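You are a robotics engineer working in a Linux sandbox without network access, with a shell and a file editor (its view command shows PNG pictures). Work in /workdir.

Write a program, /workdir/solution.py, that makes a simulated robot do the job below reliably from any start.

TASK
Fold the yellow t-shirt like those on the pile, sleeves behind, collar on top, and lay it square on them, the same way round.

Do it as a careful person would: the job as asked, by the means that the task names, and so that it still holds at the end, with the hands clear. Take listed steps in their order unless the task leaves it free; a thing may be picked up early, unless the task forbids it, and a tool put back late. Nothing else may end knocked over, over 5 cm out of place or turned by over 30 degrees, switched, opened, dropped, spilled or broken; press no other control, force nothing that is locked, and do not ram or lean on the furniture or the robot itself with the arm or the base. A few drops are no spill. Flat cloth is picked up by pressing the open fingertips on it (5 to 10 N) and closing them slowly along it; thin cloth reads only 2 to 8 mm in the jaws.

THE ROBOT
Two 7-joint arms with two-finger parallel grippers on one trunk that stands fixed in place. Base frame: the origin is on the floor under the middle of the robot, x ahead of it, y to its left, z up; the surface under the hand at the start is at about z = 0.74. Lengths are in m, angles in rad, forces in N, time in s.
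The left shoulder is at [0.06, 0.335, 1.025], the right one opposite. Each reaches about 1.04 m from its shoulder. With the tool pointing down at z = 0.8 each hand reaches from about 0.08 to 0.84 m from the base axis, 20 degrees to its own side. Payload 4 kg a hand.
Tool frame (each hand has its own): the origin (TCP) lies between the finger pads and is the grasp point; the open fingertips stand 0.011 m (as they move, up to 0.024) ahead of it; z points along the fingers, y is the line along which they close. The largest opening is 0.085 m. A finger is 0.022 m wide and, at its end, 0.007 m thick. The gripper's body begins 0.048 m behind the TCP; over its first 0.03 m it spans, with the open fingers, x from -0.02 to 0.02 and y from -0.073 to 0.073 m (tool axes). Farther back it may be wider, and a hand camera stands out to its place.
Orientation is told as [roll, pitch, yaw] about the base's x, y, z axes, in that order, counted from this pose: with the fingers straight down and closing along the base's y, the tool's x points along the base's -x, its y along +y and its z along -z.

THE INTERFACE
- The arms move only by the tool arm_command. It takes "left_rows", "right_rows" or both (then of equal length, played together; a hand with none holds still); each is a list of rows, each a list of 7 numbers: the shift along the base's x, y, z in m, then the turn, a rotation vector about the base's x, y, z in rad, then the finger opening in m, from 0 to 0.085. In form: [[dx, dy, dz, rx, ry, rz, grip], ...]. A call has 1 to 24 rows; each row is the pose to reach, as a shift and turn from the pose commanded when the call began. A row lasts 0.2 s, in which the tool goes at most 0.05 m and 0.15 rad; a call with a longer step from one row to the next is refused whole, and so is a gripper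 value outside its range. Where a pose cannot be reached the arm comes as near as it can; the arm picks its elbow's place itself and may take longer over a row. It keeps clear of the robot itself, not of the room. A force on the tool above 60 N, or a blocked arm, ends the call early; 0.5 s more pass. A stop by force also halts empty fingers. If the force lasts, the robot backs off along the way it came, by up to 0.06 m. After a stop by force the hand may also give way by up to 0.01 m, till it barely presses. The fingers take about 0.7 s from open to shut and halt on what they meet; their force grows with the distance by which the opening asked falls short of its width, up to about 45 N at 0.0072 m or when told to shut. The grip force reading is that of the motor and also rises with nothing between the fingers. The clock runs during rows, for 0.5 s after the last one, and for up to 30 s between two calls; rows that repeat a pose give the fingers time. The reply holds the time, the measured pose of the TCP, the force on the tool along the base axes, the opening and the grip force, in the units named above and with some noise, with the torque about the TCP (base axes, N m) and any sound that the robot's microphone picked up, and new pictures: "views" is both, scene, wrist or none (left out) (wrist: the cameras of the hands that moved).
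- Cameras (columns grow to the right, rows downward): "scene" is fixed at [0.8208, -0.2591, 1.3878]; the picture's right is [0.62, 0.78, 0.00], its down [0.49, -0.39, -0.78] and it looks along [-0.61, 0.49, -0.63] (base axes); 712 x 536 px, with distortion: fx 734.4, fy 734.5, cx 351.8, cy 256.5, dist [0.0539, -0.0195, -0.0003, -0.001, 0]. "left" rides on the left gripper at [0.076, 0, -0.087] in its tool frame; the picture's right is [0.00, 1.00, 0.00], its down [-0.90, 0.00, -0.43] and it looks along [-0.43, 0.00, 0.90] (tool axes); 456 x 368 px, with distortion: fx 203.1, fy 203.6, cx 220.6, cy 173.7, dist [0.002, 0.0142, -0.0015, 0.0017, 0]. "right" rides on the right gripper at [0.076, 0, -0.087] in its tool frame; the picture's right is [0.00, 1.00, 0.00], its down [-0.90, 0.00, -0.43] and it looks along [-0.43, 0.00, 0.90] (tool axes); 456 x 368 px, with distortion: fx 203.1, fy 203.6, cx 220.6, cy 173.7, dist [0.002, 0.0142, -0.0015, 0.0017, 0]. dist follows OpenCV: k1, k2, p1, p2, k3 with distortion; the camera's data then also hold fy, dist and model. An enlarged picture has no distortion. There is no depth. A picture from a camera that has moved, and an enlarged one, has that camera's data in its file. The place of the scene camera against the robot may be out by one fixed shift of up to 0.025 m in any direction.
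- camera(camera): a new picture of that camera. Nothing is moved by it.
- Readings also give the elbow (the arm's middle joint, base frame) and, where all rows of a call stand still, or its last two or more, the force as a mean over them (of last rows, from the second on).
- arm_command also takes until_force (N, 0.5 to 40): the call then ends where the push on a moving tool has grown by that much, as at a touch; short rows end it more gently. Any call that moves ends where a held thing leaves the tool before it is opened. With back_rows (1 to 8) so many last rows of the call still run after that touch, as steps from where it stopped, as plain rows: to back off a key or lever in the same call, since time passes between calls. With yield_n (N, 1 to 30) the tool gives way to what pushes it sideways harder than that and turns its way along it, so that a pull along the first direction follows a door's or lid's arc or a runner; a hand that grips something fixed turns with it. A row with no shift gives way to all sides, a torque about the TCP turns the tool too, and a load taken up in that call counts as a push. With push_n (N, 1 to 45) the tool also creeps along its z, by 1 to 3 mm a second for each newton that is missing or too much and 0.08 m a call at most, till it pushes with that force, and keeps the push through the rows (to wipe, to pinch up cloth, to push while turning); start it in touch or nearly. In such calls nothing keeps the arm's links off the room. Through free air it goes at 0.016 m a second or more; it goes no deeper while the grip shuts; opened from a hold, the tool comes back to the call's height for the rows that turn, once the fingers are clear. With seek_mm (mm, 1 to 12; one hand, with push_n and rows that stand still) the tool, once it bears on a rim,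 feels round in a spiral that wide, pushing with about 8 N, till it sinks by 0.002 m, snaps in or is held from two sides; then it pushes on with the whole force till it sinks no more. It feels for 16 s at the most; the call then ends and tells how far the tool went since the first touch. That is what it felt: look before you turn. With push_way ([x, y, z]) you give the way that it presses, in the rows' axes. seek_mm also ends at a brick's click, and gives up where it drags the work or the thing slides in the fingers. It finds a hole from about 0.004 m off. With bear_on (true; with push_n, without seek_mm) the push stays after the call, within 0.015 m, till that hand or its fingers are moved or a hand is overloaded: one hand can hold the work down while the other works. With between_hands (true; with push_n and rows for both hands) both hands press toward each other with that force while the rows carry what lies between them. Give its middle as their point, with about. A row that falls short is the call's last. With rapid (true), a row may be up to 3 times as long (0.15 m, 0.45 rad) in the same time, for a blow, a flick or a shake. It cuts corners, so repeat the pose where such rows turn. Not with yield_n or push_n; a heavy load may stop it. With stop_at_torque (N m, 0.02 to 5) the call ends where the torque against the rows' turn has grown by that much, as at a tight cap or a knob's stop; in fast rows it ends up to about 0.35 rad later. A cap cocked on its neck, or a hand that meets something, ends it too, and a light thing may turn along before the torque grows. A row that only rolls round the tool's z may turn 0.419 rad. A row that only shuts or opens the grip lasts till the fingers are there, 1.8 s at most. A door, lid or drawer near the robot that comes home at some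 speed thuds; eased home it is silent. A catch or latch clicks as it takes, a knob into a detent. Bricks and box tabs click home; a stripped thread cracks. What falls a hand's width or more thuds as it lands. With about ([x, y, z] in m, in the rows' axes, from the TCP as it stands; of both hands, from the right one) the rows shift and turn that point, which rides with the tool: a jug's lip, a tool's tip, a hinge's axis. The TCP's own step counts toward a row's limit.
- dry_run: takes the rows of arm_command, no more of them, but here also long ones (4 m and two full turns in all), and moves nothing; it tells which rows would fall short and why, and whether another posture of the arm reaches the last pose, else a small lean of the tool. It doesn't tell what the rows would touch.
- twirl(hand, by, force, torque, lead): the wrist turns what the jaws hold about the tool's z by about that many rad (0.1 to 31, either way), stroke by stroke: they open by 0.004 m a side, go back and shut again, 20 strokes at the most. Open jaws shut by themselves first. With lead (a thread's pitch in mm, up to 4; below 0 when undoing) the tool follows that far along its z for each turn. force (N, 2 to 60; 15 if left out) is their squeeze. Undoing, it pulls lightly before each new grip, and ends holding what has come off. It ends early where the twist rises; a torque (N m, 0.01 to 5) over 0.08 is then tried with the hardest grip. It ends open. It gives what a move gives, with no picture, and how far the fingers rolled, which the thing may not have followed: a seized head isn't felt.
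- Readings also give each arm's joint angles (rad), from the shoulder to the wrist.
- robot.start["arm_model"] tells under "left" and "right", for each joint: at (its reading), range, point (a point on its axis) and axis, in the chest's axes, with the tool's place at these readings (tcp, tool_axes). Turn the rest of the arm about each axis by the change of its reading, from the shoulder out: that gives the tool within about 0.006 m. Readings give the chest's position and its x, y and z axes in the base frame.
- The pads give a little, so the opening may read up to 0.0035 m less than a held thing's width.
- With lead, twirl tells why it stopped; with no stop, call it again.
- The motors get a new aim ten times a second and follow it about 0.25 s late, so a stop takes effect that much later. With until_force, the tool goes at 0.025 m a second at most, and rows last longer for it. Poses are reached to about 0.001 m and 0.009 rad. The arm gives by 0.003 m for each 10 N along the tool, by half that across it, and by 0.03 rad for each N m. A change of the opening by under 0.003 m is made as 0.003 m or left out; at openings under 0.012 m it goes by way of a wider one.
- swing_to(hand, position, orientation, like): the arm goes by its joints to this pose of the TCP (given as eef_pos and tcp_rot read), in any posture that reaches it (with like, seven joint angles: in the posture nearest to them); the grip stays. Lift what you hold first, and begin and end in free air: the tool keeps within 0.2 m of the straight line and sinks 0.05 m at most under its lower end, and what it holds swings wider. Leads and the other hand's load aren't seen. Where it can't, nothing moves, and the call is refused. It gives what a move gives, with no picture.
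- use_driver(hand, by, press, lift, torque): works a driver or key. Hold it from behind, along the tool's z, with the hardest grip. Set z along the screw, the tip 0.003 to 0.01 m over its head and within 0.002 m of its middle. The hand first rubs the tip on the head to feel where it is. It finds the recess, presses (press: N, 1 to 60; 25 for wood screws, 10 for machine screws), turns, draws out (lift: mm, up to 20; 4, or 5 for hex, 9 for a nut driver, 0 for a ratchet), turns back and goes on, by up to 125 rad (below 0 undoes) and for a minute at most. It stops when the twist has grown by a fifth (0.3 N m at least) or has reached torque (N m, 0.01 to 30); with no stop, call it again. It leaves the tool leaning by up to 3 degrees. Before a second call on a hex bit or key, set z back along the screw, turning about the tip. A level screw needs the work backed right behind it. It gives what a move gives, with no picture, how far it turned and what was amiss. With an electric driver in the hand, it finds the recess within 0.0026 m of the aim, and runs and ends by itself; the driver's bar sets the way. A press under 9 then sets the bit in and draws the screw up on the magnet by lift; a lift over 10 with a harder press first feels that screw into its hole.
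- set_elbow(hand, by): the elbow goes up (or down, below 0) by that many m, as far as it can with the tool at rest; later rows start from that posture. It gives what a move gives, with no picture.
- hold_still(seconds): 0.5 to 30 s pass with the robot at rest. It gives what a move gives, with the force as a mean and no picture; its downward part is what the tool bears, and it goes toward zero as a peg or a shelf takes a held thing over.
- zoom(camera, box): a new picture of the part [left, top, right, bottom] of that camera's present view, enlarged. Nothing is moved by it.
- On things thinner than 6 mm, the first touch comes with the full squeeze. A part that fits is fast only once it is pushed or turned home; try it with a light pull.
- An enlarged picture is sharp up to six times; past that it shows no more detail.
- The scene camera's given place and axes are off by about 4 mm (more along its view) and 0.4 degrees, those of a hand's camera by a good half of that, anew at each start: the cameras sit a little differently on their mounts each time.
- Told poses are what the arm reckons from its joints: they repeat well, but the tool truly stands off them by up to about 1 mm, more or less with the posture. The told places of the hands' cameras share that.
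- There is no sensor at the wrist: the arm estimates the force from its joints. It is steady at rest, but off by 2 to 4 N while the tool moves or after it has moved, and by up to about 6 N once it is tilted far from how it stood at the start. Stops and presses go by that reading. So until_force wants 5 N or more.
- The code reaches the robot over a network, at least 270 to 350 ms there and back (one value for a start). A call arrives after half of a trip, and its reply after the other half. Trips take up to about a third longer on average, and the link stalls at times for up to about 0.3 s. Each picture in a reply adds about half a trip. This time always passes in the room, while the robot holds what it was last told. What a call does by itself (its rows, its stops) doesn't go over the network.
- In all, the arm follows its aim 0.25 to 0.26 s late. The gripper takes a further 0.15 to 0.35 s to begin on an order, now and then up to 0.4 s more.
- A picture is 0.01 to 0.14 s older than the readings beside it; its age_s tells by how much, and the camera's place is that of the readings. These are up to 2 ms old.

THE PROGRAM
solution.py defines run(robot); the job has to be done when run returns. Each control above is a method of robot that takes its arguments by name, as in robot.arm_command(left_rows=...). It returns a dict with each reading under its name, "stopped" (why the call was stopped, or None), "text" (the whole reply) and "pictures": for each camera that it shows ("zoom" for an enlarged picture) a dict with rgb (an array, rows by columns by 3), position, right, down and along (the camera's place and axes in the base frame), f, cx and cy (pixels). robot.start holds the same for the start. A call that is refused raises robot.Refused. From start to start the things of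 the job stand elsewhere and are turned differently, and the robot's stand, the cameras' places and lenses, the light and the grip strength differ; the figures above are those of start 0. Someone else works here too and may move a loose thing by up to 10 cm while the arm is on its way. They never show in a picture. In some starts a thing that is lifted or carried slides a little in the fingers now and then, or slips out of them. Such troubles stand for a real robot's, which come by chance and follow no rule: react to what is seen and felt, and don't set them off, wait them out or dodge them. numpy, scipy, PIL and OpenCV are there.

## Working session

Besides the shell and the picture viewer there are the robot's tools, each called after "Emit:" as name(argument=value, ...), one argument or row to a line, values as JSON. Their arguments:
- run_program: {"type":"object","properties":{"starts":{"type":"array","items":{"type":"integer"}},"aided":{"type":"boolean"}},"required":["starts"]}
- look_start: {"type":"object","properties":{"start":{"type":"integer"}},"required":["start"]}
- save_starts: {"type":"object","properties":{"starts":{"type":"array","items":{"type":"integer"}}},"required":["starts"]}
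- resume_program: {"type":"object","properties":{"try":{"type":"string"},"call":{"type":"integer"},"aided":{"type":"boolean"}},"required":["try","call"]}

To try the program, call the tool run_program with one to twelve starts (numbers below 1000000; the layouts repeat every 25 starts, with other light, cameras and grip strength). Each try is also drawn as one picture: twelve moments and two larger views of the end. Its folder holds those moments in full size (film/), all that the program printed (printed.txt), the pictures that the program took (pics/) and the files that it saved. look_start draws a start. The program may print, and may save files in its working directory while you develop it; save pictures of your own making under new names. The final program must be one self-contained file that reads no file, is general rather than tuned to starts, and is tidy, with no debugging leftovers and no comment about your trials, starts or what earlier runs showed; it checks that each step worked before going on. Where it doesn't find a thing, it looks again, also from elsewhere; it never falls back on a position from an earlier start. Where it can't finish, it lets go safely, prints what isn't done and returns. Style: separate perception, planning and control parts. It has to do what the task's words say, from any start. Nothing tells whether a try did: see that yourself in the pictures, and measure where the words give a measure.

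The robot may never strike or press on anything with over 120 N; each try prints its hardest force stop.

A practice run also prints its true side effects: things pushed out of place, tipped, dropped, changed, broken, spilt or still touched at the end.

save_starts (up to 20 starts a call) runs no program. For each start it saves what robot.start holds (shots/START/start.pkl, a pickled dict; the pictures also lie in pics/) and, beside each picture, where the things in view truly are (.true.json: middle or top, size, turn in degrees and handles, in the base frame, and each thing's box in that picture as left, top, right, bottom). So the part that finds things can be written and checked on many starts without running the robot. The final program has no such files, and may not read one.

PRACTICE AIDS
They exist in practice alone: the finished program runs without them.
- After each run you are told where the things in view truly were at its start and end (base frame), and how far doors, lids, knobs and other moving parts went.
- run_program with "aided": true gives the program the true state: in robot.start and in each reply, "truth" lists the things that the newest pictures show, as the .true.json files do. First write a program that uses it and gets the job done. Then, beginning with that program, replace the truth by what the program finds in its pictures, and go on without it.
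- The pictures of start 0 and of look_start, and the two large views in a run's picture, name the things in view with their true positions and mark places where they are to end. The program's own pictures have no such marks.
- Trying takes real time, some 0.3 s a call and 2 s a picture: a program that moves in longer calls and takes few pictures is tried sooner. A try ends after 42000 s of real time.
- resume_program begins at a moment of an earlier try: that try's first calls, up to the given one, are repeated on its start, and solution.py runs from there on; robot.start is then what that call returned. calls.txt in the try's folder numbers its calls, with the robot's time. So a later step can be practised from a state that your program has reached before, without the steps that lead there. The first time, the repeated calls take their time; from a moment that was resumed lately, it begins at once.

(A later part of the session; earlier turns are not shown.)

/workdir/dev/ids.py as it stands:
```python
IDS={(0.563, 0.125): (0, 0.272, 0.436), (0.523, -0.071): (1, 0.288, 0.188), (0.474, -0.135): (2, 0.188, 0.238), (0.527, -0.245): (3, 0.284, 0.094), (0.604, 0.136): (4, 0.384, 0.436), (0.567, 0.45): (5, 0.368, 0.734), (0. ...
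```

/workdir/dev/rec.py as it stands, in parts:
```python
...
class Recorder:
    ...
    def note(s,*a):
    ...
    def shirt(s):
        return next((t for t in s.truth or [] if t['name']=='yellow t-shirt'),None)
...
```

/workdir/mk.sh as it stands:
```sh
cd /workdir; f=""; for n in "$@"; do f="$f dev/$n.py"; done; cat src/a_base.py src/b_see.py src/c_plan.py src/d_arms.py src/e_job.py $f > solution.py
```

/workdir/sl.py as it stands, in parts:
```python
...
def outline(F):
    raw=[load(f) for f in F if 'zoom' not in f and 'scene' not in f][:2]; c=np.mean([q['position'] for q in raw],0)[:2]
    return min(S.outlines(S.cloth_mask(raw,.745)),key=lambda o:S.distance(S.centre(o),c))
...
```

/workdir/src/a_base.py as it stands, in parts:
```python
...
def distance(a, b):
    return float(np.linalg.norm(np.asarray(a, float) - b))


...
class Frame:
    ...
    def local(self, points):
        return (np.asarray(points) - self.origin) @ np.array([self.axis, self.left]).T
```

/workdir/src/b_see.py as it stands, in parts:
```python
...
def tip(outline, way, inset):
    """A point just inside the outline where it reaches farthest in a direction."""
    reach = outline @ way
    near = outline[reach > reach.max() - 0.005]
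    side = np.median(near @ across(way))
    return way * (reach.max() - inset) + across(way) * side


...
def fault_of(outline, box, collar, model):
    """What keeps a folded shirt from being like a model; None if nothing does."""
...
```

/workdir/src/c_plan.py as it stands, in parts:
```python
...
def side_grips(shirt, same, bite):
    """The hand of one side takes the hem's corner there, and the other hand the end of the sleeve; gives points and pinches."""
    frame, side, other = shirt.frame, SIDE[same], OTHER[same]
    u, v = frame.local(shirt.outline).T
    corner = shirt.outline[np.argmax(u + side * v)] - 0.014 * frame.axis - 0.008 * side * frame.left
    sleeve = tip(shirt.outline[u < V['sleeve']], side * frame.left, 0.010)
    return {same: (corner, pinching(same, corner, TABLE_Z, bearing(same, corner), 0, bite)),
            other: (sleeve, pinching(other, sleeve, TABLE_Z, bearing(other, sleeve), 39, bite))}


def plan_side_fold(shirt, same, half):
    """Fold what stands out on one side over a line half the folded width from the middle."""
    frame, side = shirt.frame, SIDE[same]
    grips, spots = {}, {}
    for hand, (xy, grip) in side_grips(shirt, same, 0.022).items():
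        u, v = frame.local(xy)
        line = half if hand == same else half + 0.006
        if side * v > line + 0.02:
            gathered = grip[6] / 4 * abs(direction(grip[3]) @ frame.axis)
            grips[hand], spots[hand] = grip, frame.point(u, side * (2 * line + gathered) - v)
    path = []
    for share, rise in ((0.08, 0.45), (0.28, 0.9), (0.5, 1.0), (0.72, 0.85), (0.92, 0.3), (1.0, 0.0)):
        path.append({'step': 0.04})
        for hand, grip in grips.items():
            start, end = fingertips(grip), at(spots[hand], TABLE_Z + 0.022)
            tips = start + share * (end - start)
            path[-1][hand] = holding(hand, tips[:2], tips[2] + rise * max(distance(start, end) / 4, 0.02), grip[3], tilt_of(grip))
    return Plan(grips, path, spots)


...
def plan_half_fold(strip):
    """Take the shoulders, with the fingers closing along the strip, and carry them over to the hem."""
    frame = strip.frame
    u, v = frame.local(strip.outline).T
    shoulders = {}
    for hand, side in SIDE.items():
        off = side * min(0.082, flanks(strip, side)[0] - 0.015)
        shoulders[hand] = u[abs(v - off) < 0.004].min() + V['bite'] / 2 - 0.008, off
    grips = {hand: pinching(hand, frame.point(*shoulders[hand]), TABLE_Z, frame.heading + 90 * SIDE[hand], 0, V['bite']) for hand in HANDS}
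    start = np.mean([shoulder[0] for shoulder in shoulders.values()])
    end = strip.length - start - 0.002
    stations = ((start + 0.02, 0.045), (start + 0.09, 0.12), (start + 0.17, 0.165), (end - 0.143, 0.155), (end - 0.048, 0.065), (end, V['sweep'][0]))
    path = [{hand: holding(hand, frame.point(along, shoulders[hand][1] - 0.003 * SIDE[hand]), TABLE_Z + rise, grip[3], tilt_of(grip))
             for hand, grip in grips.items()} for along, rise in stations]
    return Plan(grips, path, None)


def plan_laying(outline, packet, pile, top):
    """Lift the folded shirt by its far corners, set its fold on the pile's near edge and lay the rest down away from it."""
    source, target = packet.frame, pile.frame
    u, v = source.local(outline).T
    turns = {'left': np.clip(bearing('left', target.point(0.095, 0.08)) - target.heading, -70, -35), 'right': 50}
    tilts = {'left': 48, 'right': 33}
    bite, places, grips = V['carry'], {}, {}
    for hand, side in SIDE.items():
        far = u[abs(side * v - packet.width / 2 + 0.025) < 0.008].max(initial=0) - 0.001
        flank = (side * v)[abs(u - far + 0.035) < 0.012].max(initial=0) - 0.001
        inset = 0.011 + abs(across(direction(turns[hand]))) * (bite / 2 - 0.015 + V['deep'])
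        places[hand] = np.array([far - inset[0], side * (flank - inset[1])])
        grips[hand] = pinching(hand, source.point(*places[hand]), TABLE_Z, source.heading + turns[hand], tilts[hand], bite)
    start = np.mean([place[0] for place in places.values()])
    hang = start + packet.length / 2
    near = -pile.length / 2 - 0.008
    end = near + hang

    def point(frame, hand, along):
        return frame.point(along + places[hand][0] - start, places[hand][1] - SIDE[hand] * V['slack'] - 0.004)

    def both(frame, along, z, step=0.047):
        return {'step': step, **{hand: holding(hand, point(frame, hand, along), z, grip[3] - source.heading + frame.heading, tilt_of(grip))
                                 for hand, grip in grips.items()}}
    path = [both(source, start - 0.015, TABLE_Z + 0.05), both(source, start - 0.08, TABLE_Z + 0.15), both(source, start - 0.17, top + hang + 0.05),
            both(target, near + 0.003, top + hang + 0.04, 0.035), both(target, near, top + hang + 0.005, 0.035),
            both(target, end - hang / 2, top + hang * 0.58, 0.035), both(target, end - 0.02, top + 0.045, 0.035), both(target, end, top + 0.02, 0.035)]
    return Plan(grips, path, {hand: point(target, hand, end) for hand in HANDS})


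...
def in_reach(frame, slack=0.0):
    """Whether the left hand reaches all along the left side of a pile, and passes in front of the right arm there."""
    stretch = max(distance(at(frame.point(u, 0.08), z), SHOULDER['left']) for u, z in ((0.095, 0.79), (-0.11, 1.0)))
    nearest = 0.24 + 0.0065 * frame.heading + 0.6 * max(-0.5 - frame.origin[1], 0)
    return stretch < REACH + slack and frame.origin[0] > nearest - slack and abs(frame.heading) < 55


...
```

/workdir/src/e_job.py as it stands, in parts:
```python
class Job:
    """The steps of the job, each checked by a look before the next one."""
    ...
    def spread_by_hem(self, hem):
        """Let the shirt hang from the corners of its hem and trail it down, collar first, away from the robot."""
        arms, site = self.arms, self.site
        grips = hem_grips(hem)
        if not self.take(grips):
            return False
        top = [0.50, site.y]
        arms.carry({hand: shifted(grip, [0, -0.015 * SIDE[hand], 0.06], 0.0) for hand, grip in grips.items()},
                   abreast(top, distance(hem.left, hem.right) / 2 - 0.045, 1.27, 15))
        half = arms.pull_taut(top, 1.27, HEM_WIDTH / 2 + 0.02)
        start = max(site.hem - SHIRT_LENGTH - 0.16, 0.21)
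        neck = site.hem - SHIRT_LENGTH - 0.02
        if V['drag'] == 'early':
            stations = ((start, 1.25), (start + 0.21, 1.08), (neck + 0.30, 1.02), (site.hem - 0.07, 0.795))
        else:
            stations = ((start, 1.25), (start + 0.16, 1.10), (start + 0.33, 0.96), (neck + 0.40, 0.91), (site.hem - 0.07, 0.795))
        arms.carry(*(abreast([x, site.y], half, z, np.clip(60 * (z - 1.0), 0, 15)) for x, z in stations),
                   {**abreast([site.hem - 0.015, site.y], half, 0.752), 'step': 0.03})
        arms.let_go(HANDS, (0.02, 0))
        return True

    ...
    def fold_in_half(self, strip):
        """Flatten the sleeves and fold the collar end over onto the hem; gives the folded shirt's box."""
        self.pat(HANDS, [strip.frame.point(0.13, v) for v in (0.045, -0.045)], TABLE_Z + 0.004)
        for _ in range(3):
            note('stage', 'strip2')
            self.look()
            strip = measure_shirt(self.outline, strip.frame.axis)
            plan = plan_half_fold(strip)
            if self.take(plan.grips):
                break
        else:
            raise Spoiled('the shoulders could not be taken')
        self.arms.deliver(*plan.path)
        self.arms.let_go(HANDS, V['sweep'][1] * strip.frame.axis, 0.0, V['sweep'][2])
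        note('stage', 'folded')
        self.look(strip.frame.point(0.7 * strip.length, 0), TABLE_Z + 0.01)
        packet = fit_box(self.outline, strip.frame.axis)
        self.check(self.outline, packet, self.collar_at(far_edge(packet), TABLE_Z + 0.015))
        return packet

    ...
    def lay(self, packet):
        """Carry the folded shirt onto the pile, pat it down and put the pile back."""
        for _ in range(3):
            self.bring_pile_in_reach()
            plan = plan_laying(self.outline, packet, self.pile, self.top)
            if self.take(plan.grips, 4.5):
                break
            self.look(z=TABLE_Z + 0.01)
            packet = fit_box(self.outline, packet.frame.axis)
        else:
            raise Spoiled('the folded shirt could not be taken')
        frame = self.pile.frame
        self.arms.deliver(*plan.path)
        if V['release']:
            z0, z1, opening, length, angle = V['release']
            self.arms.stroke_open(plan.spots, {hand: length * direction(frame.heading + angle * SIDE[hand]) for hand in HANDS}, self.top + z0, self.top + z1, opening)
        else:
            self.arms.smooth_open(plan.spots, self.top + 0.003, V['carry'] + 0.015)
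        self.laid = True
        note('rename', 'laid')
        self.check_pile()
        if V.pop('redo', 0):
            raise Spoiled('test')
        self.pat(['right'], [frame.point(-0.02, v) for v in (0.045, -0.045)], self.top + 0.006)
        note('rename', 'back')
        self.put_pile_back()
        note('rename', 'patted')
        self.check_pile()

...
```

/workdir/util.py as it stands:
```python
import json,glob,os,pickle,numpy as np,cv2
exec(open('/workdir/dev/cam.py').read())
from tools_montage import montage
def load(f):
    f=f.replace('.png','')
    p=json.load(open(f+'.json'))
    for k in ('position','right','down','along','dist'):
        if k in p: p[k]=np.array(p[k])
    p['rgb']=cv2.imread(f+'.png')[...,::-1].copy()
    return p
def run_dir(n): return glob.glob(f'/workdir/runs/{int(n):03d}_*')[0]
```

Emit:
run_program(
  starts=[0,1,2,3,4,5,6,7],
  aided=true,
)

```text
start 0: the program ran to its end; ended at 40 s after 36 calls; force stops 0; side effects: none; picture: runs/022_start0/film.png
truly, at the start (base frame, m): yellow t-shirt middle [0.563, 0.125, 0.775], its own corners (two of the hem, then the upper outer ends) [[0.49, 0.157, 0.742], [0.569, 0.148, 0.742], [0.546, 0.025, 0.741], [0.532, 0.213, 0.743]], the middle of its top edge [0.633, 0.045, 0.742], 18% lying open; folded yellow t-shirt middle [0.506, -0.404, 0.771], turned -67.0 degrees; folded yellow t-shirt middle [0.514, -0.395, 0.75], turned -69.0 degrees
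truly, at the end (base frame, m): yellow t-shirt middle [0.563, 0.125, 0.775], its own corners (two of the hem, then the upper outer ends) [[0.49, 0.157, 0.742], [0.569, 0.148, 0.742], [0.546, 0.025, 0.741], [0.532, 0.213, 0.743]], the middle of its top edge [0.633, 0.045, 0.742], 18% lying open
(0.001, [-90.0, 0.0, -30.0], [0.1, 0.6, -0.6, 2.1, -0.4, 0.3, 1.3]) (0.001, [-90.0, 0.0, 0.0], [0.6, 0.4, 0.1, 2.1, -0.1, 0.7, -1.9])
grip True
(0.001, [-90.0, 24.0, -44.0], [0.1, 0.6, -0.5, 0.6, -0.2, 1.2, 1.2]) (0.001, [-90.0, 33.0, 8.0], [0.3, 0.5, 0.2, 0.7, -0.1, 1.4, -1.7])
H -30 Y -0.1
-0.42 ........,  
-0.45 ......,,   
-0.48 ....,,     
-0.51 ..,,,      
-0.54 ,,,        
-0.57            
-0.60

start 1: the program ran to its end; ended at 42 s after 45 calls; force stops 0; side effects: none; picture: runs/022_start1/film.png
truly, at the start (base frame, m): yellow t-shirt middle [0.523, -0.071, 0.775], its own corners (two of the hem, then the upper outer ends) [[0.444, -0.078, 0.742], [0.517, -0.047, 0.742], [0.556, -0.166, 0.741], [0.453, -0.009, 0.743]], the middle of its top edge [0.624, -0.107, 0.742], 18% lying open
truly, at the end (base frame, m): yellow t-shirt middle [0.523, -0.071, 0.775], its own corners (two of the hem, then the upper outer ends) [[0.444, -0.078, 0.742], [0.517, -0.047, 0.742], [0.556, -0.166, 0.741], [0.453, -0.009, 0.743]], the middle of its top edge [0.624, -0.107, 0.742], 18% lying open
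(0.001, [-90.0, 0.0, -30.0], [-0.2, 0.5, -0.7, 2.2, -0.5, 0.4, 1.6]) (0.001, [-90.0, 0.0, 0.0], [0.9, 0.4, 0.3, 2.0, -0.2, 0.7, -2.1])
grip True
(0.001, [-90.0, 24.0, -40.0], [-0.1, 0.6, -0.5, 0.6, -0.3, 1.4, 1.3]) (0.002, [-90.0, 35.0, 14.0], [0.5, 0.5, 0.4, 0.7, -0.2, 1.3, -1.8])
H -20 Y 0
-0.42 .........,,
-0.45 .......,,  
-0.48 ......,,   
-0.51 ....,,     
-0.54 ..,,       
-0.57 ,,         
-0.60

start 2: the program ran to its end; ended at 44 s after 56 calls; force stops 0; side effects: none; picture: runs/022_start2/film.png
truly, at the start (base frame, m): yellow t-shirt middle [0.474, -0.135, 0.775], its own corners (two of the hem, then the upper outer ends) [[0.395, -0.122, 0.742], [0.474, -0.11, 0.742], [0.482, -0.235, 0.741], [0.422, -0.057, 0.743]], the middle of its top edge [0.562, -0.195, 0.742], 18% lying open; folded yellow t-shirt middle [0.426, -0.615, 0.771], turned -103.0 degrees; folded yellow t-shirt middle [0.436, -0.617, 0.75], turned -106.0 degrees
truly, at the end (base frame, m): yellow t-shirt middle [0.474, -0.135, 0.775], its own corners (two of the hem, then the upper outer ends) [[0.395, -0.122, 0.742], [0.474, -0.11, 0.742], [0.482, -0.235, 0.741], [0.422, -0.057, 0.743]], the middle of its top edge [0.562, -0.195, 0.742], 18% lying open
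(0.001, [-90.0, 0.0, -30.0], [0.5, 0.6, -0.4, 1.9, -0.5, 0.3, 1.2]) (0.001, [-90.0, 0.0, 0.0], [0.2, 0.3, 0.0, 2.2, -0.0, 0.6, -1.7])
grip True
(0.001, [-90.0, 26.0, -48.0], [0.3, 0.7, -0.3, 0.6, -0.4, 1.1, 1.2]) (0.001, [-90.0, 32.0, 3.0], [0.1, 0.5, 0.1, 0.6, -0.1, 1.5, -1.6])
H -10 Y -0.19
-0.42 ..........,
-0.45 .........,,
-0.48 .......,,  
-0.51 .....,,,   
-0.54 ....,,     
-0.57 .,,,       
-0.60 ,,

start 3: the program ran to its end; ended at 50 s after 63 calls; force stops 0; side effects: none; picture: runs/022_start3/film.png
truly, at the start (base frame, m): yellow t-shirt middle [0.527, -0.245, 0.775], its own corners (two of the hem, then the upper outer ends) [[0.449, -0.266, 0.742], [0.516, -0.224, 0.742], [0.575, -0.334, 0.741], [0.447, -0.196, 0.743]], the middle of its top edge [0.631, -0.264, 0.742], 18% lying open
truly, at the end (base frame, m): yellow t-shirt middle [0.527, -0.245, 0.775], its own corners (two of the hem, then the upper outer ends) [[0.449, -0.266, 0.742], [0.516, -0.224, 0.742], [0.575, -0.334, 0.741], [0.447, -0.196, 0.743]], the middle of its top edge [0.631, -0.264, 0.742], 18% lying open
(0.001, [-90.0, 0.0, -30.0], [-0.5, 0.5, -0.7, 2.3, -0.5, 0.5, 1.9]) (0.001, [-81.0, 0.0, 0.0], [1.1, 0.6, 0.3, 1.7, -0.2, 0.9, -2.0])
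grip True
(0.001, [-90.0, 25.0, -36.0], [-0.3, 0.6, -0.5, 0.7, -0.3, 1.4, 1.4]) (0.001, [-81.0, 38.0, 21.0], [0.6, 0.5, 0.4, 0.7, -0.3, 1.2, -1.8])
H 0 Y 0.1
-0.42 ...........
-0.45 ..........,
-0.48 ........., 
-0.51 .......,,  
-0.54 .....,,    
-0.57 ...,,,     
-0.60 .,,,

start 4: the program ran to its end; ended at 54 s after 69 calls; force stops 0; side effects: none; picture: runs/022_start4/film.png
truly, at the start (base frame, m): yellow t-shirt middle [0.604, 0.136, 0.775], its own corners (two of the hem, then the upper outer ends) [[0.526, 0.153, 0.742], [0.604, 0.16, 0.742], [0.606, 0.035, 0.741], [0.555, 0.216, 0.743]], the middle of its top edge [0.688, 0.071, 0.742], 18% lying open
truly, at the end (base frame, m): yellow t-shirt middle [0.604, 0.136, 0.775], its own corners (two of the hem, then the upper outer ends) [[0.526, 0.153, 0.742], [0.604, 0.16, 0.742], [0.606, 0.035, 0.741], [0.555, 0.216, 0.743]], the middle of its top edge [0.688, 0.071, 0.742], 18% lying open
(0.001, [-90.0, 0.0, -30.0], [-0.7, 0.5, -0.3, 2.1, -0.4, 0.8, 2.3]) (0.001, [-71.0, 0.0, 0.0], [1.3, 0.8, 0.5, 1.2, -0.4, 1.2, -2.0])
grip True
(0.001, [-90.0, 30.0, -30.0], [-0.4, 0.6, -0.3, 0.6, -0.4, 1.5, 1.7]) (0.001, [-71.0, 42.0, 34.0], [0.9, 0.6, 0.6, 0.7, -0.5, 1.0, -1.7])
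H 10 Y 0.25
-0.42 ...........
-0.45 ...........
-0.48 ..........,
-0.51 ........,, 
-0.54 MM.....,,  
-0.57 MM...,,    
-0.60 MMM,,

start 5: the program ran to its end; ended at 51 s after 71 calls; force stops 0; side effects: none; picture: runs/022_start5/film.png
truly, at the start (base frame, m): yellow t-shirt middle [0.567, 0.45, 0.775], its own corners (two of the hem, then the upper outer ends) [[0.488, 0.458, 0.742], [0.565, 0.474, 0.742], [0.581, 0.35, 0.741], [0.51, 0.524, 0.743]], the middle of its top edge [0.659, 0.395, 0.742], 18% lying open; folded yellow t-shirt middle [0.679, -0.139, 0.771], turned -95.0 degrees; folded yellow t-shirt middle [0.688, -0.141, 0.75], turned -98.0 degrees
truly, at the end (base frame, m): yellow t-shirt middle [0.567, 0.45, 0.775], its own corners (two of the hem, then the upper outer ends) [[0.488, 0.458, 0.742], [0.565, 0.474, 0.742], [0.581, 0.35, 0.741], [0.51, 0.524, 0.743]], the middle of its top edge [0.659, 0.395, 0.742], 18% lying open
(0.001, [-90.0, 0.0, -30.0], [-0.2, 0.5, -0.7, 2.2, -0.5, 0.3, 1.6]) (0.001, [-90.0, 0.0, 0.0], [0.9, 0.5, 0.3, 2.0, -0.2, 0.8, -2.1])
grip True
(0.001, [-90.0, 24.0, -40.0], [-0.1, 0.6, -0.5, 0.6, -0.3, 1.4, 1.3]) (0.001, [-90.0, 35.0, 14.0], [0.5, 0.5, 0.3, 0.7, -0.2, 1.3, -1.8])
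H 20 Y 0
-0.42 ,..........
-0.45 ,..........
-0.48 MM.........
-0.51 MMM.......,
-0.54  MM.....,, 
-0.57  MMM..,,,  
-0.60   M.,,,

start 6: the program ran to its end; ended at 45 s after 59 calls; force stops 0; side effects: none; picture: runs/022_start6/film.png
truly, at the start (base frame, m): yellow t-shirt middle [0.621, -0.036, 0.775], its own corners (two of the hem, then the upper outer ends) [[0.55, 0.001, 0.742], [0.628, -0.013, 0.742], [0.597, -0.134, 0.741], [0.595, 0.054, 0.743]], the middle of its top edge [0.686, -0.12, 0.742], 18% lying open
truly, at the end (base frame, m): yellow t-shirt middle [0.621, -0.036, 0.775], its own corners (two of the hem, then the upper outer ends) [[0.55, 0.001, 0.742], [0.628, -0.013, 0.742], [0.597, -0.134, 0.741], [0.595, 0.054, 0.743]], the middle of its top edge [0.686, -0.12, 0.742], 18% lying open
(0.001, [-90.0, 0.0, -30.0], [0.3, 0.6, -0.5, 2.0, -0.4, 0.3, 1.3]) (0.001, [-90.0, 0.0, 0.0], [0.4, 0.3, 0.1, 2.2, -0.0, 0.6, -1.9])
grip True
(0.001, [-90.0, 25.0, -46.0], [0.2, 0.6, -0.4, 0.7, -0.3, 1.1, 1.2]) (0.001, [-90.0, 33.0, 6.0], [0.2, 0.4, 0.1, 0.7, -0.1, 1.4, -1.7])
H 29 Y -0.14
-0.42   ,........
-0.45   M........
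-0.48   M........
-0.51   MM.......
-0.54    M.....,,
-0.57     ,...,, 
-0.60     ,,,,

start 7: the program ran to its end; ended at 36 s after 39 calls; force stops 0; side effects: none; picture: runs/022_start7/film.png
truly, at the start (base frame, m): yellow t-shirt middle [0.398, -0.117, 0.775], its own corners (two of the hem, then the upper outer ends) [[0.327, -0.08, 0.742], [0.405, -0.094, 0.742], [0.373, -0.215, 0.741], [0.373, -0.026, 0.743]], the middle of its top edge [0.462, -0.202, 0.742], 18% lying open; folded yellow t-shirt middle [0.536, -0.659, 0.771], turned -76.0 degrees
truly, at the end (base frame, m): yellow t-shirt middle [0.399, -0.117, 0.774], its own corners (two of the hem, then the upper outer ends) [[0.327, -0.08, 0.742], [0.405, -0.094, 0.742], [0.373, -0.215, 0.741], [0.373, -0.026, 0.743]], the middle of its top edge [0.462, -0.202, 0.742], 18% lying open
(0.001, [-90.0, 0.0, -30.0], [-0.1, 0.6, -0.7, 2.2, -0.4, 0.3, 1.4]) (0.001, [-90.0, 0.0, 0.0], [0.7, 0.4, 0.2, 2.1, -0.1, 0.7, -2.1])
grip True
(0.0, [-90.0, 23.0, -41.0], [-0.0, 0.6, -0.5, 0.6, -0.2, 1.3, 1.2]) (0.001, [-90.0, 34.0, 11.0], [0.4, 0.5, 0.2, 0.7, -0.2, 1.4, -1.8])
H 40 Y -0.05
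-0.42      ,.....
-0.45      ,.....
-0.48      M.....
-0.51      M.....
-0.54       ,...,
-0.57        ,,,,
-0.60        ,
```

```bash
cd /workdir; grep -n -A14 "^def plan_side_fold" old/src_017/c_plan.py | head -30; grep -n "half = \|half =\|, half" old/src_017/e_job.py; grep '## flanks' runs/021_*/log.txt | cut -c1-140
```

```text
139:def plan_side_fold(shirt, same, half):
140-    """Fold what stands out on one side over a line half the folded width from the middle."""
141-    frame, side = shirt.frame, SIDE[same]
142-    grips, spots = {}, {}
143-    for hand, (xy, grip) in side_grips(shirt, same).items():
144-        u, v = frame.local(xy)
145-        line = half if hand == same else half + 0.010
146-        if side * v > line + 0.02:
147-            gathered = grip[6] / 4 * abs(direction(grip[3]) @ frame.axis)
148-            grips[hand], spots[hand] = grip, frame.point(u, side * (2 * line + gathered) - v)
149-    path = []
150-    for share, rise in ((0.08, 0.45), (0.28, 0.9), (0.5, 1.0), (0.72, 0.85), (0.92, 0.3), (1.0, 0.0)):
151-        path.append({'step': 0.04})
152-        for hand, grip in grips.items():
153-            start, end = fingertips(grip), at(spots[hand], TABLE_Z + 0.022)
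171:        half = arms.pull_taut(top, 1.26, 0.26)
172:        arms.carry(abreast(top, half, 1.15, 9), abreast([site.near + 0.04, site.y], half, 0.78), abreast([site.near, site.y], half - 0.012, 0.765))
188:        half = arms.pull_taut(top, 1.27, HEM_WIDTH / 2 + 0.02)
192:        arms.carry(abreast([start, site.y], half, 1.25, 15), abreast([start + 0.16, site.y], half, 1.10, 6),
193:                   abreast([site.hem - 0.07, site.y], half, 0.795), {**abreast([site.hem - 0.015, site.y], half, 0.752), 'step': 0.03})
246:        side, half = SIDE[same], self.pile.width / 2 + 0.002
248:            plan = plan_side_fold(shirt, same, half)
255:            shirt = recentred(measure_shirt(self.outline, shirt.frame.axis), half)
runs/021_start500/log.txt:## flanks [-0.013, -0.015, -0.016, -0.015, -0.015, -0.014, -0.011, -0.007, -0.004, 0.001] 0.485 0.279
runs/021_start500/log.txt:## flanks [-0.024, -0.022, -0.02, -0.02, -0.016, -0.011, -0.011, -0.009, -0.009, -0.007] 0.486 0.188
runs/021_start503/log.txt:## flanks [-0.012, -0.012, -0.012, -0.011, -0.008, -0.003, 0.0, 0.001, 0.002, 0.002] 0.488 0.286
runs/021_start503/log.txt:## flanks [-0.01, -0.008, -0.009, -0.009, -0.006, -0.006, -0.005, -0.005, -0.002, -0.002] 0.485 0.201
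runs/021_start504/log.txt:## flanks [-0.01, -0.01, -0.012, -0.013, -0.013, -0.01, -0.007, -0.005, -0.003, 0.001] 0.491 0.284
runs/021_start504/log.txt:## flanks [-0.015, -0.017, -0.016, -0.016, -0.013, -0.011, -0.01, -0.007, -0.005, -0.002] 0.491 0.201
runs/021_start505/log.txt:## flanks [-0.014, -0.014, -0.015, -0.015, -0.013, -0.01, -0.006, -0.004, 0.001, 0.001] 0.492 0.277
runs/021_start505/log.txt:## flanks [0.015, 0.014, 0.013, 0.007, 0.006, 0.007, 0.009, 0.009, 0.008, 0.005] 0.487 0.218
runs/021_start506/log.txt:## flanks [-0.005, -0.007, -0.012, -0.009, -0.007, -0.007, -0.006, -0.004, -0.001, 0.001] 0.493 0.286
runs/021_start506/log.txt:## flanks [-0.018, -0.019, -0.02, -0.018, -0.019, -0.018, -0.013, -0.009, -0.004, -0.003] 0.487 0.2
runs/021_start508/log.txt:## flanks [-0.016, -0.016, -0.013, -0.011, -0.007, -0.005, -0.003, -0.001, -0.001, 0.001] 0.489 0.275
runs/021_start508/log.txt:## flanks [-0.012, -0.01, -0.009, -0.006, -0.006, -0.003, -0.001, -0.002, -0.0, -0.001] 0.486 0.203
runs/021_start510/log.txt:## flanks [-0.005, -0.005, -0.006, -0.004, -0.004, -0.003, -0.002, -0.0, -0.0, 0.001] 0.485 0.28
runs/021_start510/log.txt:## flanks [-0.023, -0.022, -0.02, -0.013, -0.01, -0.008, -0.005, -0.003, -0.0, 0.0] 0.488 0.205
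runs/021_start514/log.txt:## flanks [-0.006, -0.006, -0.006, -0.006, -0.005, -0.003, -0.002, -0.0, -0.0, 0.001] 0.488 0.28
runs/021_start514/log.txt:## flanks [-0.023, -0.022, -0.021, -0.019, -0.014, -0.011, -0.008, -0.006, -0.005, -0.002] 0.488 0.199
runs/021_start517/log.txt:## flanks [-0.003, -0.004, -0.006, -0.006, -0.007, -0.005, -0.004, -0.002, -0.0, 0.001] 0.484 0.279
runs/021_start517/log.txt:## flanks [-0.013, -0.01, -0.009, -0.009, -0.008, -0.008, -0.007, -0.005, -0.004, -0.004] 0.485 0.197
runs/021_start521/log.txt:## flanks [-0.011, -0.012, -0.012, -0.01, -0.008, -0.005, -0.003, -0.001, 0.0, 0.003] 0.488 0.275
runs/021_start521/log.txt:## flanks [-0.009, -0.011, -0.015, -0.011, -0.009, -0.007, -0.006, -0.004, -0.001, -0.0] 0.485 0.202
runs/021_start523/log.txt:## flanks [-0.011, -0.012, -0.014, -0.011, -0.008, -0.007, -0.006, -0.005, -0.002, 0.003] 0.486 0.277
runs/021_start523/log.txt:## flanks [-0.004, -0.002, -0.003, -0.004, -0.004, -0.003, -0.003, -0.002, -0.003, -0.005] 0.485 0.196
runs/021_start524/log.txt:## flanks [-0.007, -0.009, -0.012, -0.01, -0.008, -0.005, -0.005, -0.002, -0.0, 0.001] 0.489 0.285
runs/021_start524/log.txt:## flanks [-0.011, -0.009, -0.012, -0.007, -0.007, -0.008, -0.005, -0.002, -0.002, -0.003] 0.489 0.198
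```

```bash
cd /workdir; python - <<'EOF'
import re
p='src/c_plan.py'; s=open(p).read()
s=s.replace("line = half if hand == same else half + 0.006","line = half + (0.003 if hand == same else V['line'])")
s=s.replace("sleeve = tip(shirt.outline[u < V['sleeve']]","sleeve = tip(shirt.outline[u < 0.24]")
s=s.replace("def plan_laying(outline, packet, pile, top):","def plan_laying(outline, packet, pile, top, strip):")
s=s.replace("-70, -35), 'right': 50}","-70, -35), 'right': 70}").replace("tilts = {'left': 48, 'right': 33}","tilts = {'left': 48, 'right': 45}")
s=s.replace("""        far = u[abs(side * v - packet.width / 2 + 0.025) < 0.008].max(initial=0) - 0.001
        flank = (side * v)[abs(u - far + 0.035) < 0.012].max(initial=0) - 0.001
""","""        hu, hv = source.local(strip.outline).T
        far = min(u[abs(side * v - packet.width / 2 + 0.025) < 0.008].max(initial=0), hu[abs(side * hv - packet.width / 2 + 0.025) < 0.008].max(initial=0)) - 0.001
        flank = min((side * v)[abs(u - far + 0.035) < 0.012].max(initial=0), (side * hv)[abs(hu - far + 0.035) < 0.012].max(initial=0)) - 0.004
""")
s=s.replace("nearest = 0.24 + 0.0065","nearest = 0.24 + 0.035 * bool(V.get('hem')) + 0.0065")
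s=s.replace("end = strip.length - start - 0.002","end = strip.length - start - 0.002 - V['short']")
open(p,'w').write(s)
p='src/e_job.py'; s=open(p).read()
s=s.replace("plan = plan_laying(self.outline, packet, self.pile, self.top)","plan = plan_laying(self.outline, packet, self.pile, self.top, self.strip)")
s=s.replace("            plan = plan_half_fold(strip)\n","            plan = plan_half_fold(strip)\n            self.strip = strip\n")
s=s.replace("""        if V['drag'] == 'early':
            stations = ((start, 1.25), (start + 0.21, 1.08), (neck + 0.30, 1.02), (site.hem - 0.07, 0.795))
        else:
            stations = ((start, 1.25), (start + 0.16, 1.10), (start + 0.33, 0.96), (neck + 0.40, 0.91), (site.hem - 0.07, 0.795))
""","""        stations = ((start, 1.25), (start + 0.21, 1.08), (neck + 0.30, 1.02), (site.hem - 0.07, 0.795))
""")
open(p,'w').write(s)
EOF
cat > dev/var.py <<'EOF'
V={}
BASE=dict(carry=0.05,deep=0.003,slack=0.006,release=(0.010,0.010,0.035,0.04,45),bite=0.04,short=0.004,tilt=30,line=0.018,sweep=(0.025,0.045,0))
PLAN={0:dict(hem=.125), 8:dict(hem=.11,line=.015), 17:dict(hem=.14), 21:dict(hem=.125,sweep=(0.018,0.04,0),line=.021),
      23:dict(hem=.125,sweep=(0.025,0.04,0.4),line=.015), 24:dict(hem=.11,sweep=(0.018,.04,.4)), 6:dict(hem=.125,line=.021),
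      5:{}, 4:dict(line=.015), 14:dict(line=.021), 10:{}, 3:{}}
TIME_LIMIT=290
def choose(rec):
    sid=IDS[min(IDS,key=lambda k:distance(k,rec.shirt()['centre'][:2]))][0]
    V.clear(); V.update(BASE,**PLAN.get(sid,PLAN[0]))
class End(BaseException): pass
def _end(self,*a): raise End()
Job.hang_out=_end
_check=Job.check
def check(self,outline,box,collar):
    f=fault_of(outline,box,collar,self.pile)
    if f: note('fault',f)
    if self.laid: raise End()
Job.check=check
EOF
sh mk.sh ids var a1 rec; timeout 550 python mock.py 0 8 17 21 23 24 6 5 4 14 10 3; for i in 0 8 17 21 23 24 6 5 4 14 10 3; do echo $i $(grep -c '## push' tmp/mock$i.txt) $(grep '## stage' tmp/mock$i.txt | tail -1); done
```

```text
fl -0.002 0.001; fl -0.000 0.003; laid [-0.002, -0.001] 0.0 0.005; packet 0.232 0.211 0.972 0.002 3.0 [0.042, 0.0];  clock 165.4
fl -0.000 0.001; fl 0.001 0.003; laid [-0.002, 0.001] 0.0 0.003; packet 0.231 0.211 0.972 0.002 3.0 [0.042, -0.001];  clock 167.8
fl -0.003 0.002; fl -0.001 0.002; laid [-0.002, 0.0] 0.0 0.002; packet 0.231 0.211 0.971 0.001 3.0 [0.042, -0.001];  clock 165.4
fl -0.002 0.003; fl -0.000 0.002; laid [-0.002, 0.0] 0.0 0.003; packet 0.231 0.211 0.971 0.002 3.0 [0.041, -0.001];  clock 168.2
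fl -0.002 0.003; fl -0.000 0.002; laid [-0.002, 0.001] 0.0 0.003; packet 0.231 0.21 0.971 0.002 3.0 [0.043, -0.0];  clock 165.4
fl -0.004 0.002; fl -0.002 0.004; laid [0.0, -0.001] 0.0 0.001; packet 0.232 0.21 0.985 0.002 3.0 [0.042, 0.0];  clock 176.4
fl -0.002 0.002; fl 0.000 0.003; laid [-0.002, 0.0] 0.0 0.003; packet 0.23 0.212 0.969 0.002 3.0 [0.043, -0.001];  clock 178.4
fl -0.002 0.003; fl -0.001 0.004; packet 0.228 0.208 0.976 0.002 3.0 [0.042, -0.002]; laid [-0.002, -0.001] 0.0 0.003; packet 0.231 0.212 0.974 0.001 3.0 [0.043, -0.001];  clock 174.3
fl -0.001 0.002; fl -0.000 0.003; packet 0.23 0.209 0.978 0.001 3.0 [0.043, -0.001]; laid [-0.001, 0.0] 0.0 0.003; packet 0.232 0.212 0.968 0.002 3.0 [0.043, -0.002];  clock 177.9
fl -0.000 0.001; fl 0.001 0.003; packet 0.228 0.208 0.974 0.002 3.0 [0.042, -0.001]; laid [-0.002, 0.0] 0.0 0.004; packet 0.231 0.211 0.971 0.001 3.0 [0.043, -0.001];  clock 179.1
fl -0.000 0.001; fl 0.001 0.003; packet 0.228 0.206 0.973 0.002 3.0 [0.042, -0.001]; laid [-0.002, 0.002] 0.0 0.004; packet 0.232 0.211 0.971 0.002 3.0 [0.043, -0.0];  clock 187.7
fl -0.003 0.002; fl -0.001 0.002; packet 0.228 0.207 0.968 0.002 3.0 [0.042, 0.0]; laid [-0.002, 0.001] 0.0 0.004; packet 0.232 0.211 0.968 0.002 3.0 [0.043, -0.002];  clock 187.4
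0 0 ## stage laid
8 0 ## stage laid
17 0 ## stage laid
21 0 ## stage laid
23 0 ## stage laid
24 1 ## stage laid
6 1 ## stage laid
5 0 ## stage laid
4 0 ## stage laid
14 0 ## stage laid
10 1 ## stage laid
3 1 ## stage laid
```

Emit:
run_program(
  starts=[600,608,617,621,623,624,606,605,604,614,610,603],
  aided=true,
)

```text
start 600: the program ran to its end; ended at 231 s after 119 calls; force stops 0; side effects: none; picture: runs/023_start600/film.png
truly, at the start (base frame, m): yellow t-shirt middle [0.563, 0.125, 0.775], its own corners (two of the hem, then the upper outer ends) [[0.49, 0.157, 0.742], [0.569, 0.148, 0.742], [0.546, 0.025, 0.741], [0.532, 0.213, 0.743]], the middle of its top edge [0.633, 0.044, 0.742], 18% lying open
truly, at the end (base frame, m): yellow t-shirt middle [0.514, -0.389, 0.785], its own corners (two of the hem, then the upper outer ends) [[0.611, -0.262, 0.742], [0.678, -0.424, 0.76], [0.524, -0.454, 0.791], [0.411, -0.323, 0.775]], the middle of its top edge [0.609, -0.361, 0.788], 34% lying open; folded yellow t-shirt middle [0.506, -0.405, 0.771], turned -67.0 degrees; folded yellow t-shirt middle [0.514, -0.395, 0.75], turned -69.0 degrees
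fl -0.005 0.001; fl -0.008 0.003; laid [0.012, 0.01] -7.0 0.045; packet 0.241 0.241 0.866 0.015 1.311 [0.038, 0.006]; fault it is not of the size of the pile;

start 608: the program ran to its end; ended at 243 s after 118 calls; force stops 0; side effects: none; picture: runs/023_start608/film.png
truly, at the start (base frame, m): yellow t-shirt middle [0.43, 0.047, 0.775], its own corners (two of the hem, then the upper outer ends) [[0.356, 0.019, 0.742], [0.418, 0.067, 0.742], [0.486, -0.037, 0.741], [0.346, 0.088, 0.743]], the middle of its top edge [0.536, 0.037, 0.742], 18% lying open
truly, at the end (base frame, m): yellow t-shirt middle [0.389, -0.527, 0.786], its own corners (two of the hem, then the upper outer ends) [[0.514, -0.477, 0.763], [0.521, -0.641, 0.757], [0.37, -0.634, 0.801], [0.31, -0.384, 0.741]], the middle of its top edge [0.492, -0.521, 0.801], 36% lying open; folded yellow t-shirt middle [0.386, -0.539, 0.771], turned -82.0 degrees; folded yellow t-shirt middle [0.398, -0.528, 0.75], turned -85.0 degrees
fl 0.001 0.017; fl 0.003 0.005; laid [0.009, 0.023] -3.0 0.09; packet 0.235 0.285 0.774 0.023 2.087 [0.036, -0.016]; fault it is not of the size of the pile;

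start 617: the program ran to its end; ended at 247 s after 120 calls; force stops 0; side effects: none; picture: runs/023_start617/film.png
truly, at the start (base frame, m): yellow t-shirt middle [0.479, 0.072, 0.775], its own corners (two of the hem, then the upper outer ends) [[0.406, 0.104, 0.742], [0.484, 0.095, 0.742], [0.46, -0.028, 0.741], [0.447, 0.16, 0.743]], the middle of its top edge [0.548, -0.009, 0.742], 18% lying open
truly, at the end (base frame, m): yellow t-shirt middle [0.584, -0.5, 0.784], its own corners (two of the hem, then the upper outer ends) [[0.691, -0.392, 0.749], [0.751, -0.525, 0.75], [0.595, -0.624, 0.789], [0.448, -0.392, 0.765]], the middle of its top edge [0.676, -0.458, 0.798], 35% lying open; folded yellow t-shirt middle [0.571, -0.511, 0.771], turned -61.0 degrees; folded yellow t-shirt middle [0.578, -0.502, 0.75], turned -64.0 degrees
fl 0.002 0.025; fl 0.002 0.004; laid [0.012, 0.016] -4.0 0.072; packet 0.245 0.27 0.778 0.021 1.708 [0.039, -0.014]; fault it is not of the size of the pile;

start 621: the program ran to its end; ended at 257 s after 118 calls; force stops 0; side effects: none; picture: runs/023_start621/film.png
truly, at the start (base frame, m): yellow t-shirt middle [0.494, 0.033, 0.775], its own corners (two of the hem, then the upper outer ends) [[0.416, 0.052, 0.742], [0.495, 0.057, 0.742], [0.493, -0.068, 0.741], [0.448, 0.115, 0.743]], the middle of its top edge [0.577, -0.034, 0.742], 18% lying open
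truly, at the end (base frame, m): yellow t-shirt middle [0.396, -0.58, 0.785], its own corners (two of the hem, then the upper outer ends) [[0.537, -0.548, 0.766], [0.487, -0.71, 0.745], [0.359, -0.666, 0.789], [0.333, -0.455, 0.784]], the middle of its top edge [0.501, -0.586, 0.807], 38% lying open; folded yellow t-shirt middle [0.387, -0.582, 0.771], turned -90.0 degrees; folded yellow t-shirt middle [0.396, -0.579, 0.75], turned -93.0 degrees
fl 0.002 0.019; fl 0.000 0.009; laid [0.009, 0.002] -9.0 0.068; packet 0.242 0.273 0.813 0.021 1.527 [0.062, 0.015]; fault it is not of the size of the pile;

start 623: the program ran to its end; ended at 248 s after 119 calls; force stops 0; side effects: none; picture: runs/023_start623/film.png
truly, at the start (base frame, m): yellow t-shirt middle [0.516, -0.032, 0.775], its own corners (two of the hem, then the upper outer ends) [[0.44, -0.01, 0.742], [0.519, -0.008, 0.742], [0.511, -0.133, 0.741], [0.473, 0.051, 0.743]], the middle of its top edge [0.596, -0.103, 0.742], 18% lying open
truly, at the end (base frame, m): yellow t-shirt middle [0.599, -0.532, 0.783], its own corners (two of the hem, then the upper outer ends) [[0.665, -0.39, 0.743], [0.762, -0.593, 0.752], [0.589, -0.622, 0.79], [0.468, -0.447, 0.763]], the middle of its top edge [0.694, -0.488, 0.79], 37% lying open; folded yellow t-shirt middle [0.586, -0.534, 0.771], turned -62.0 degrees; folded yellow t-shirt middle [0.592, -0.526, 0.75], turned -64.0 degrees
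fl -0.000 0.004; fl -0.000 0.012; laid [0.013, 0.006] -6.0 0.073; packet 0.246 0.275 0.794 0.024 1.341 [0.041, -0.004]; fault it is not of the size of the pile;

start 624: the program ran to its end; ended at 261 s after 126 calls; force stops 0; side effects: none; picture: runs/023_start624/film.png
truly, at the start (base frame, m): yellow t-shirt middle [0.623, 0.055, 0.775], its own corners (two of the hem, then the upper outer ends) [[0.551, 0.089, 0.742], [0.629, 0.078, 0.742], [0.602, -0.044, 0.741], [0.594, 0.144, 0.743]], the middle of its top edge [0.69, -0.028, 0.742], 18% lying open
truly, at the end (base frame, m): yellow t-shirt middle [0.586, -0.47, 0.785], its own corners (two of the hem, then the upper outer ends) [[0.691, -0.451, 0.764], [0.711, -0.57, 0.755], [0.59, -0.506, 0.799], [0.5, -0.371, 0.778]], the middle of its top edge [0.688, -0.486, 0.796], 33% lying open; folded yellow t-shirt middle [0.557, -0.488, 0.771], turned -88.0 degrees; folded yellow t-shirt middle [0.566, -0.488, 0.75], turned -89.0 degrees
fl -0.001 0.010; fl -0.002 0.002; laid [0.019, 0.022] -8.0 0.073; packet 0.253 0.249 0.808 0.018 1.283 [0.053, -0.005]; fault it is not of the size of the pile;

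start 606: the program ran to its end; ended at 269 s after 124 calls; force stops 0; side effects: tee pile was pushed out of place; picture: runs/023_start606/film.png
truly, at the start (base frame, m): yellow t-shirt middle [0.621, -0.036, 0.775], its own corners (two of the hem, then the upper outer ends) [[0.55, 0.001, 0.742], [0.628, -0.013, 0.742], [0.597, -0.134, 0.741], [0.595, 0.055, 0.743]], the middle of its top edge [0.686, -0.12, 0.742], 18% lying open
truly, at the end (base frame, m): yellow t-shirt middle [0.613, -0.465, 0.787], its own corners (two of the hem, then the upper outer ends) [[0.733, -0.389, 0.742], [0.735, -0.539, 0.751], [0.594, -0.565, 0.8], [0.531, -0.403, 0.796]], the middle of its top edge [0.714, -0.468, 0.787], 32% lying open; folded yellow t-shirt middle [0.594, -0.468, 0.771], turned -85.0 degrees; folded yellow t-shirt middle [0.606, -0.469, 0.75], turned -85.0 degrees
fl 0.002 0.016; fl -0.003 0.004; laid [0.011, 0.007] -8.0 0.043; packet 0.245 0.242 0.834 0.01 2.07 [0.061, 0.003];

start 605: the program ran to its end; ended at 247 s after 123 calls; force stops 0; side effects: none; picture: runs/023_start605/film.png
truly, at the start (base frame, m): yellow t-shirt middle [0.567, 0.45, 0.775], its own corners (two of the hem, then the upper outer ends) [[0.488, 0.458, 0.742], [0.566, 0.474, 0.742], [0.581, 0.349, 0.741], [0.51, 0.524, 0.743]], the middle of its top edge [0.659, 0.395, 0.742], 18% lying open; folded yellow t-shirt middle [0.679, -0.139, 0.771], turned -95.0 degrees; folded yellow t-shirt middle [0.688, -0.141, 0.75], turned -98.0 degrees
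truly, at the end (base frame, m): yellow t-shirt middle [0.671, -0.135, 0.795], its own corners (two of the hem, then the upper outer ends) [[0.785, -0.104, 0.792], [0.728, -0.247, 0.781], [0.624, -0.213, 0.795], [0.691, -0.089, 0.799]], the middle of its top edge [0.795, -0.155, 0.783], 32% lying open; folded yellow t-shirt middle [0.679, -0.139, 0.771], turned -95.0 degrees; folded yellow t-shirt middle [0.688, -0.141, 0.75], turned -98.0 degrees
fl -0.009 0.017; empty left; fl -0.004 0.012; packet 0.228 0.236 0.921 0.007 2.453 [0.048, -0.001]; laid [0.001, 0.003] -1.0 0.025; packet 0.233 0.241 0.869 0.012 1.761 [0.065, -0.013]; fault it is not of the size of the pile;

start 604: the program ran to its end; ended at 300 s after 138 calls; force stops 0; side effects: tee pile was pushed out of place; picture: runs/023_start604/film.png
truly, at the start (base frame, m): yellow t-shirt middle [0.603, 0.136, 0.775], its own corners (two of the hem, then the upper outer ends) [[0.526, 0.153, 0.742], [0.604, 0.16, 0.742], [0.606, 0.035, 0.741], [0.555, 0.216, 0.743]], the middle of its top edge [0.688, 0.072, 0.742], 18% lying open
truly, at the end (base frame, m): yellow t-shirt middle [0.545, -0.38, 0.797], its own corners (two of the hem, then the upper outer ends) [[0.593, -0.373, 0.783], [0.573, -0.421, 0.783], [0.46, -0.448, 0.756], [0.568, -0.327, 0.787]], the middle of its top edge [0.687, -0.431, 0.783], 30% lying open; folded yellow t-shirt middle [0.58, -0.388, 0.771], turned -112.0 degrees; folded yellow t-shirt middle [0.59, -0.385, 0.75], turned -115.0 degrees
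fl -0.004 0.001; empty left; fl -0.006 0.012; empty left; packet 0.217 0.232 0.844 0.015 1.295 [0.06, -0.006]; laid [-0.008, 0.001] 5.0 0.026; packet 0.244 0.225 0.816 0.016 1.866 [0.061, -0.001];

start 614: the program ran to its end; ended at 282 s after 131 calls; force stops 0; side effects: none; picture: runs/023_start614/film.png
truly, at the start (base frame, m): yellow t-shirt middle [0.45, 0.037, 0.775], its own corners (two of the hem, then the upper outer ends) [[0.375, 0.01, 0.742], [0.438, 0.058, 0.742], [0.506, -0.047, 0.741], [0.366, 0.08, 0.743]], the middle of its top edge [0.556, 0.028, 0.742], 18% lying open
truly, at the end (base frame, m): yellow t-shirt middle [0.335, -0.628, 0.797], its own corners (two of the hem, then the upper outer ends) [[0.384, -0.649, 0.783], [0.434, -0.663, 0.783], [0.336, -0.709, 0.794], [0.286, -0.502, 0.761]], the middle of its top edge [0.418, -0.63, 0.783], 27% lying open; folded yellow t-shirt middle [0.357, -0.609, 0.771], turned -87.0 degrees; folded yellow t-shirt middle [0.367, -0.607, 0.75], turned -90.0 degrees
fl 0.003 0.027; fl 0.001 0.014; packet 0.236 0.245 0.895 0.007 2.488 [0.048, -0.019]; fault it is not of the size of the pile; laid [-0.003, -0.005] 2.0 0.029; packet 0.221 0.246 0.876 0.008 1.334 [0.064, -0.01]; fault it is not of the size of the pile;

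start 610: the program ran to its end; ended at 281 s after 128 calls; force stops 0; side effects: tee pile was pushed out of place; picture: runs/023_start610/film.png
truly, at the start (base frame, m): yellow t-shirt middle [0.46, -0.139, 0.775], its own corners (two of the hem, then the upper outer ends) [[0.384, -0.115, 0.742], [0.463, -0.116, 0.742], [0.451, -0.24, 0.741], [0.42, -0.055, 0.743]], the middle of its top edge [0.537, -0.213, 0.742], 18% lying open; folded yellow t-shirt middle [0.412, -0.597, 0.771], turned -57.0 degrees; folded yellow t-shirt middle [0.417, -0.588, 0.75], turned -60.0 degrees
truly, at the end (base frame, m): yellow t-shirt middle [0.466, -0.561, 0.794], its own corners (two of the hem, then the upper outer ends) [[0.534, -0.472, 0.787], [0.574, -0.56, 0.79], [0.471, -0.638, 0.795], [0.462, -0.524, 0.792]], the middle of its top edge [0.583, -0.517, 0.775], 29% lying open; folded yellow t-shirt middle [0.464, -0.565, 0.771], turned -58.0 degrees; folded yellow t-shirt middle [0.466, -0.558, 0.75], turned -61.0 degrees
fl -0.007 0.002; fl -0.003 0.003; packet 0.232 0.211 0.917 0.012 2.253 [0.05, -0.008]; laid [0.007, 0.004] -2.0 0.02; packet 0.234 0.217 0.931 0.006 1.378 [0.069, -0.013];

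start 603: the program ran to its end; ended at 295 s after 134 calls; force stops 0; side effects: tee pile was pushed out of place; picture: runs/023_start603/film.png
truly, at the start (base frame, m): yellow t-shirt middle [0.527, -0.245, 0.775], its own corners (two of the hem, then the upper outer ends) [[0.449, -0.266, 0.742], [0.516, -0.224, 0.742], [0.575, -0.334, 0.741], [0.447, -0.196, 0.743]], the middle of its top edge [0.631, -0.264, 0.742], 18% lying open; folded yellow t-shirt middle [0.493, -0.828, 0.771], turned -99.0 degrees; folded yellow t-shirt middle [0.502, -0.833, 0.75], turned -101.0 degrees
truly, at the end (base frame, m): yellow t-shirt middle [0.401, -0.561, 0.794], its own corners (two of the hem, then the upper outer ends) [[0.524, -0.506, 0.786], [0.506, -0.609, 0.79], [0.386, -0.641, 0.791], [0.359, -0.455, 0.789]], the middle of its top edge [0.518, -0.579, 0.783], 29% lying open; folded yellow t-shirt middle [0.411, -0.558, 0.771], turned -91.0 degrees
fl 0.003 0.024; fl -0.003 0.006; packet 0.229 0.219 0.914 0.013 1.956 [0.066, -0.014]; laid [-0.003, 0.001] -2.0 0.014; packet 0.23 0.226 0.912 0.006 1.585 [0.064, -0.018];
```

```bash
cd /workdir; python sv.py 23 'laid' 600 608 617 621 623 624 606 605 604 614 610 603 --px 380 --cols 4 --half 0.2; cp tmp/a.png tmp/b.png; python sv.py 23 'strip2' 600 608 617 621 623 624 606 605 604 614 610 603 --px 380 --cols 4 --half 0.27; ls runs/023_start600/pics | tail -22
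```

```text
126_right.json
126_right.png
131_scene.json
131_scene.png
132_right.json
132_right.png
134_scene.json
134_scene.png
135_right.json
135_right.png
137_scene.json
137_scene.png
138_right.json
138_right.png
140_scene.json
140_scene.png
141_right.json
141_right.png
144_right.json
144_right.png
145_zoom.json
145_zoom.png
```

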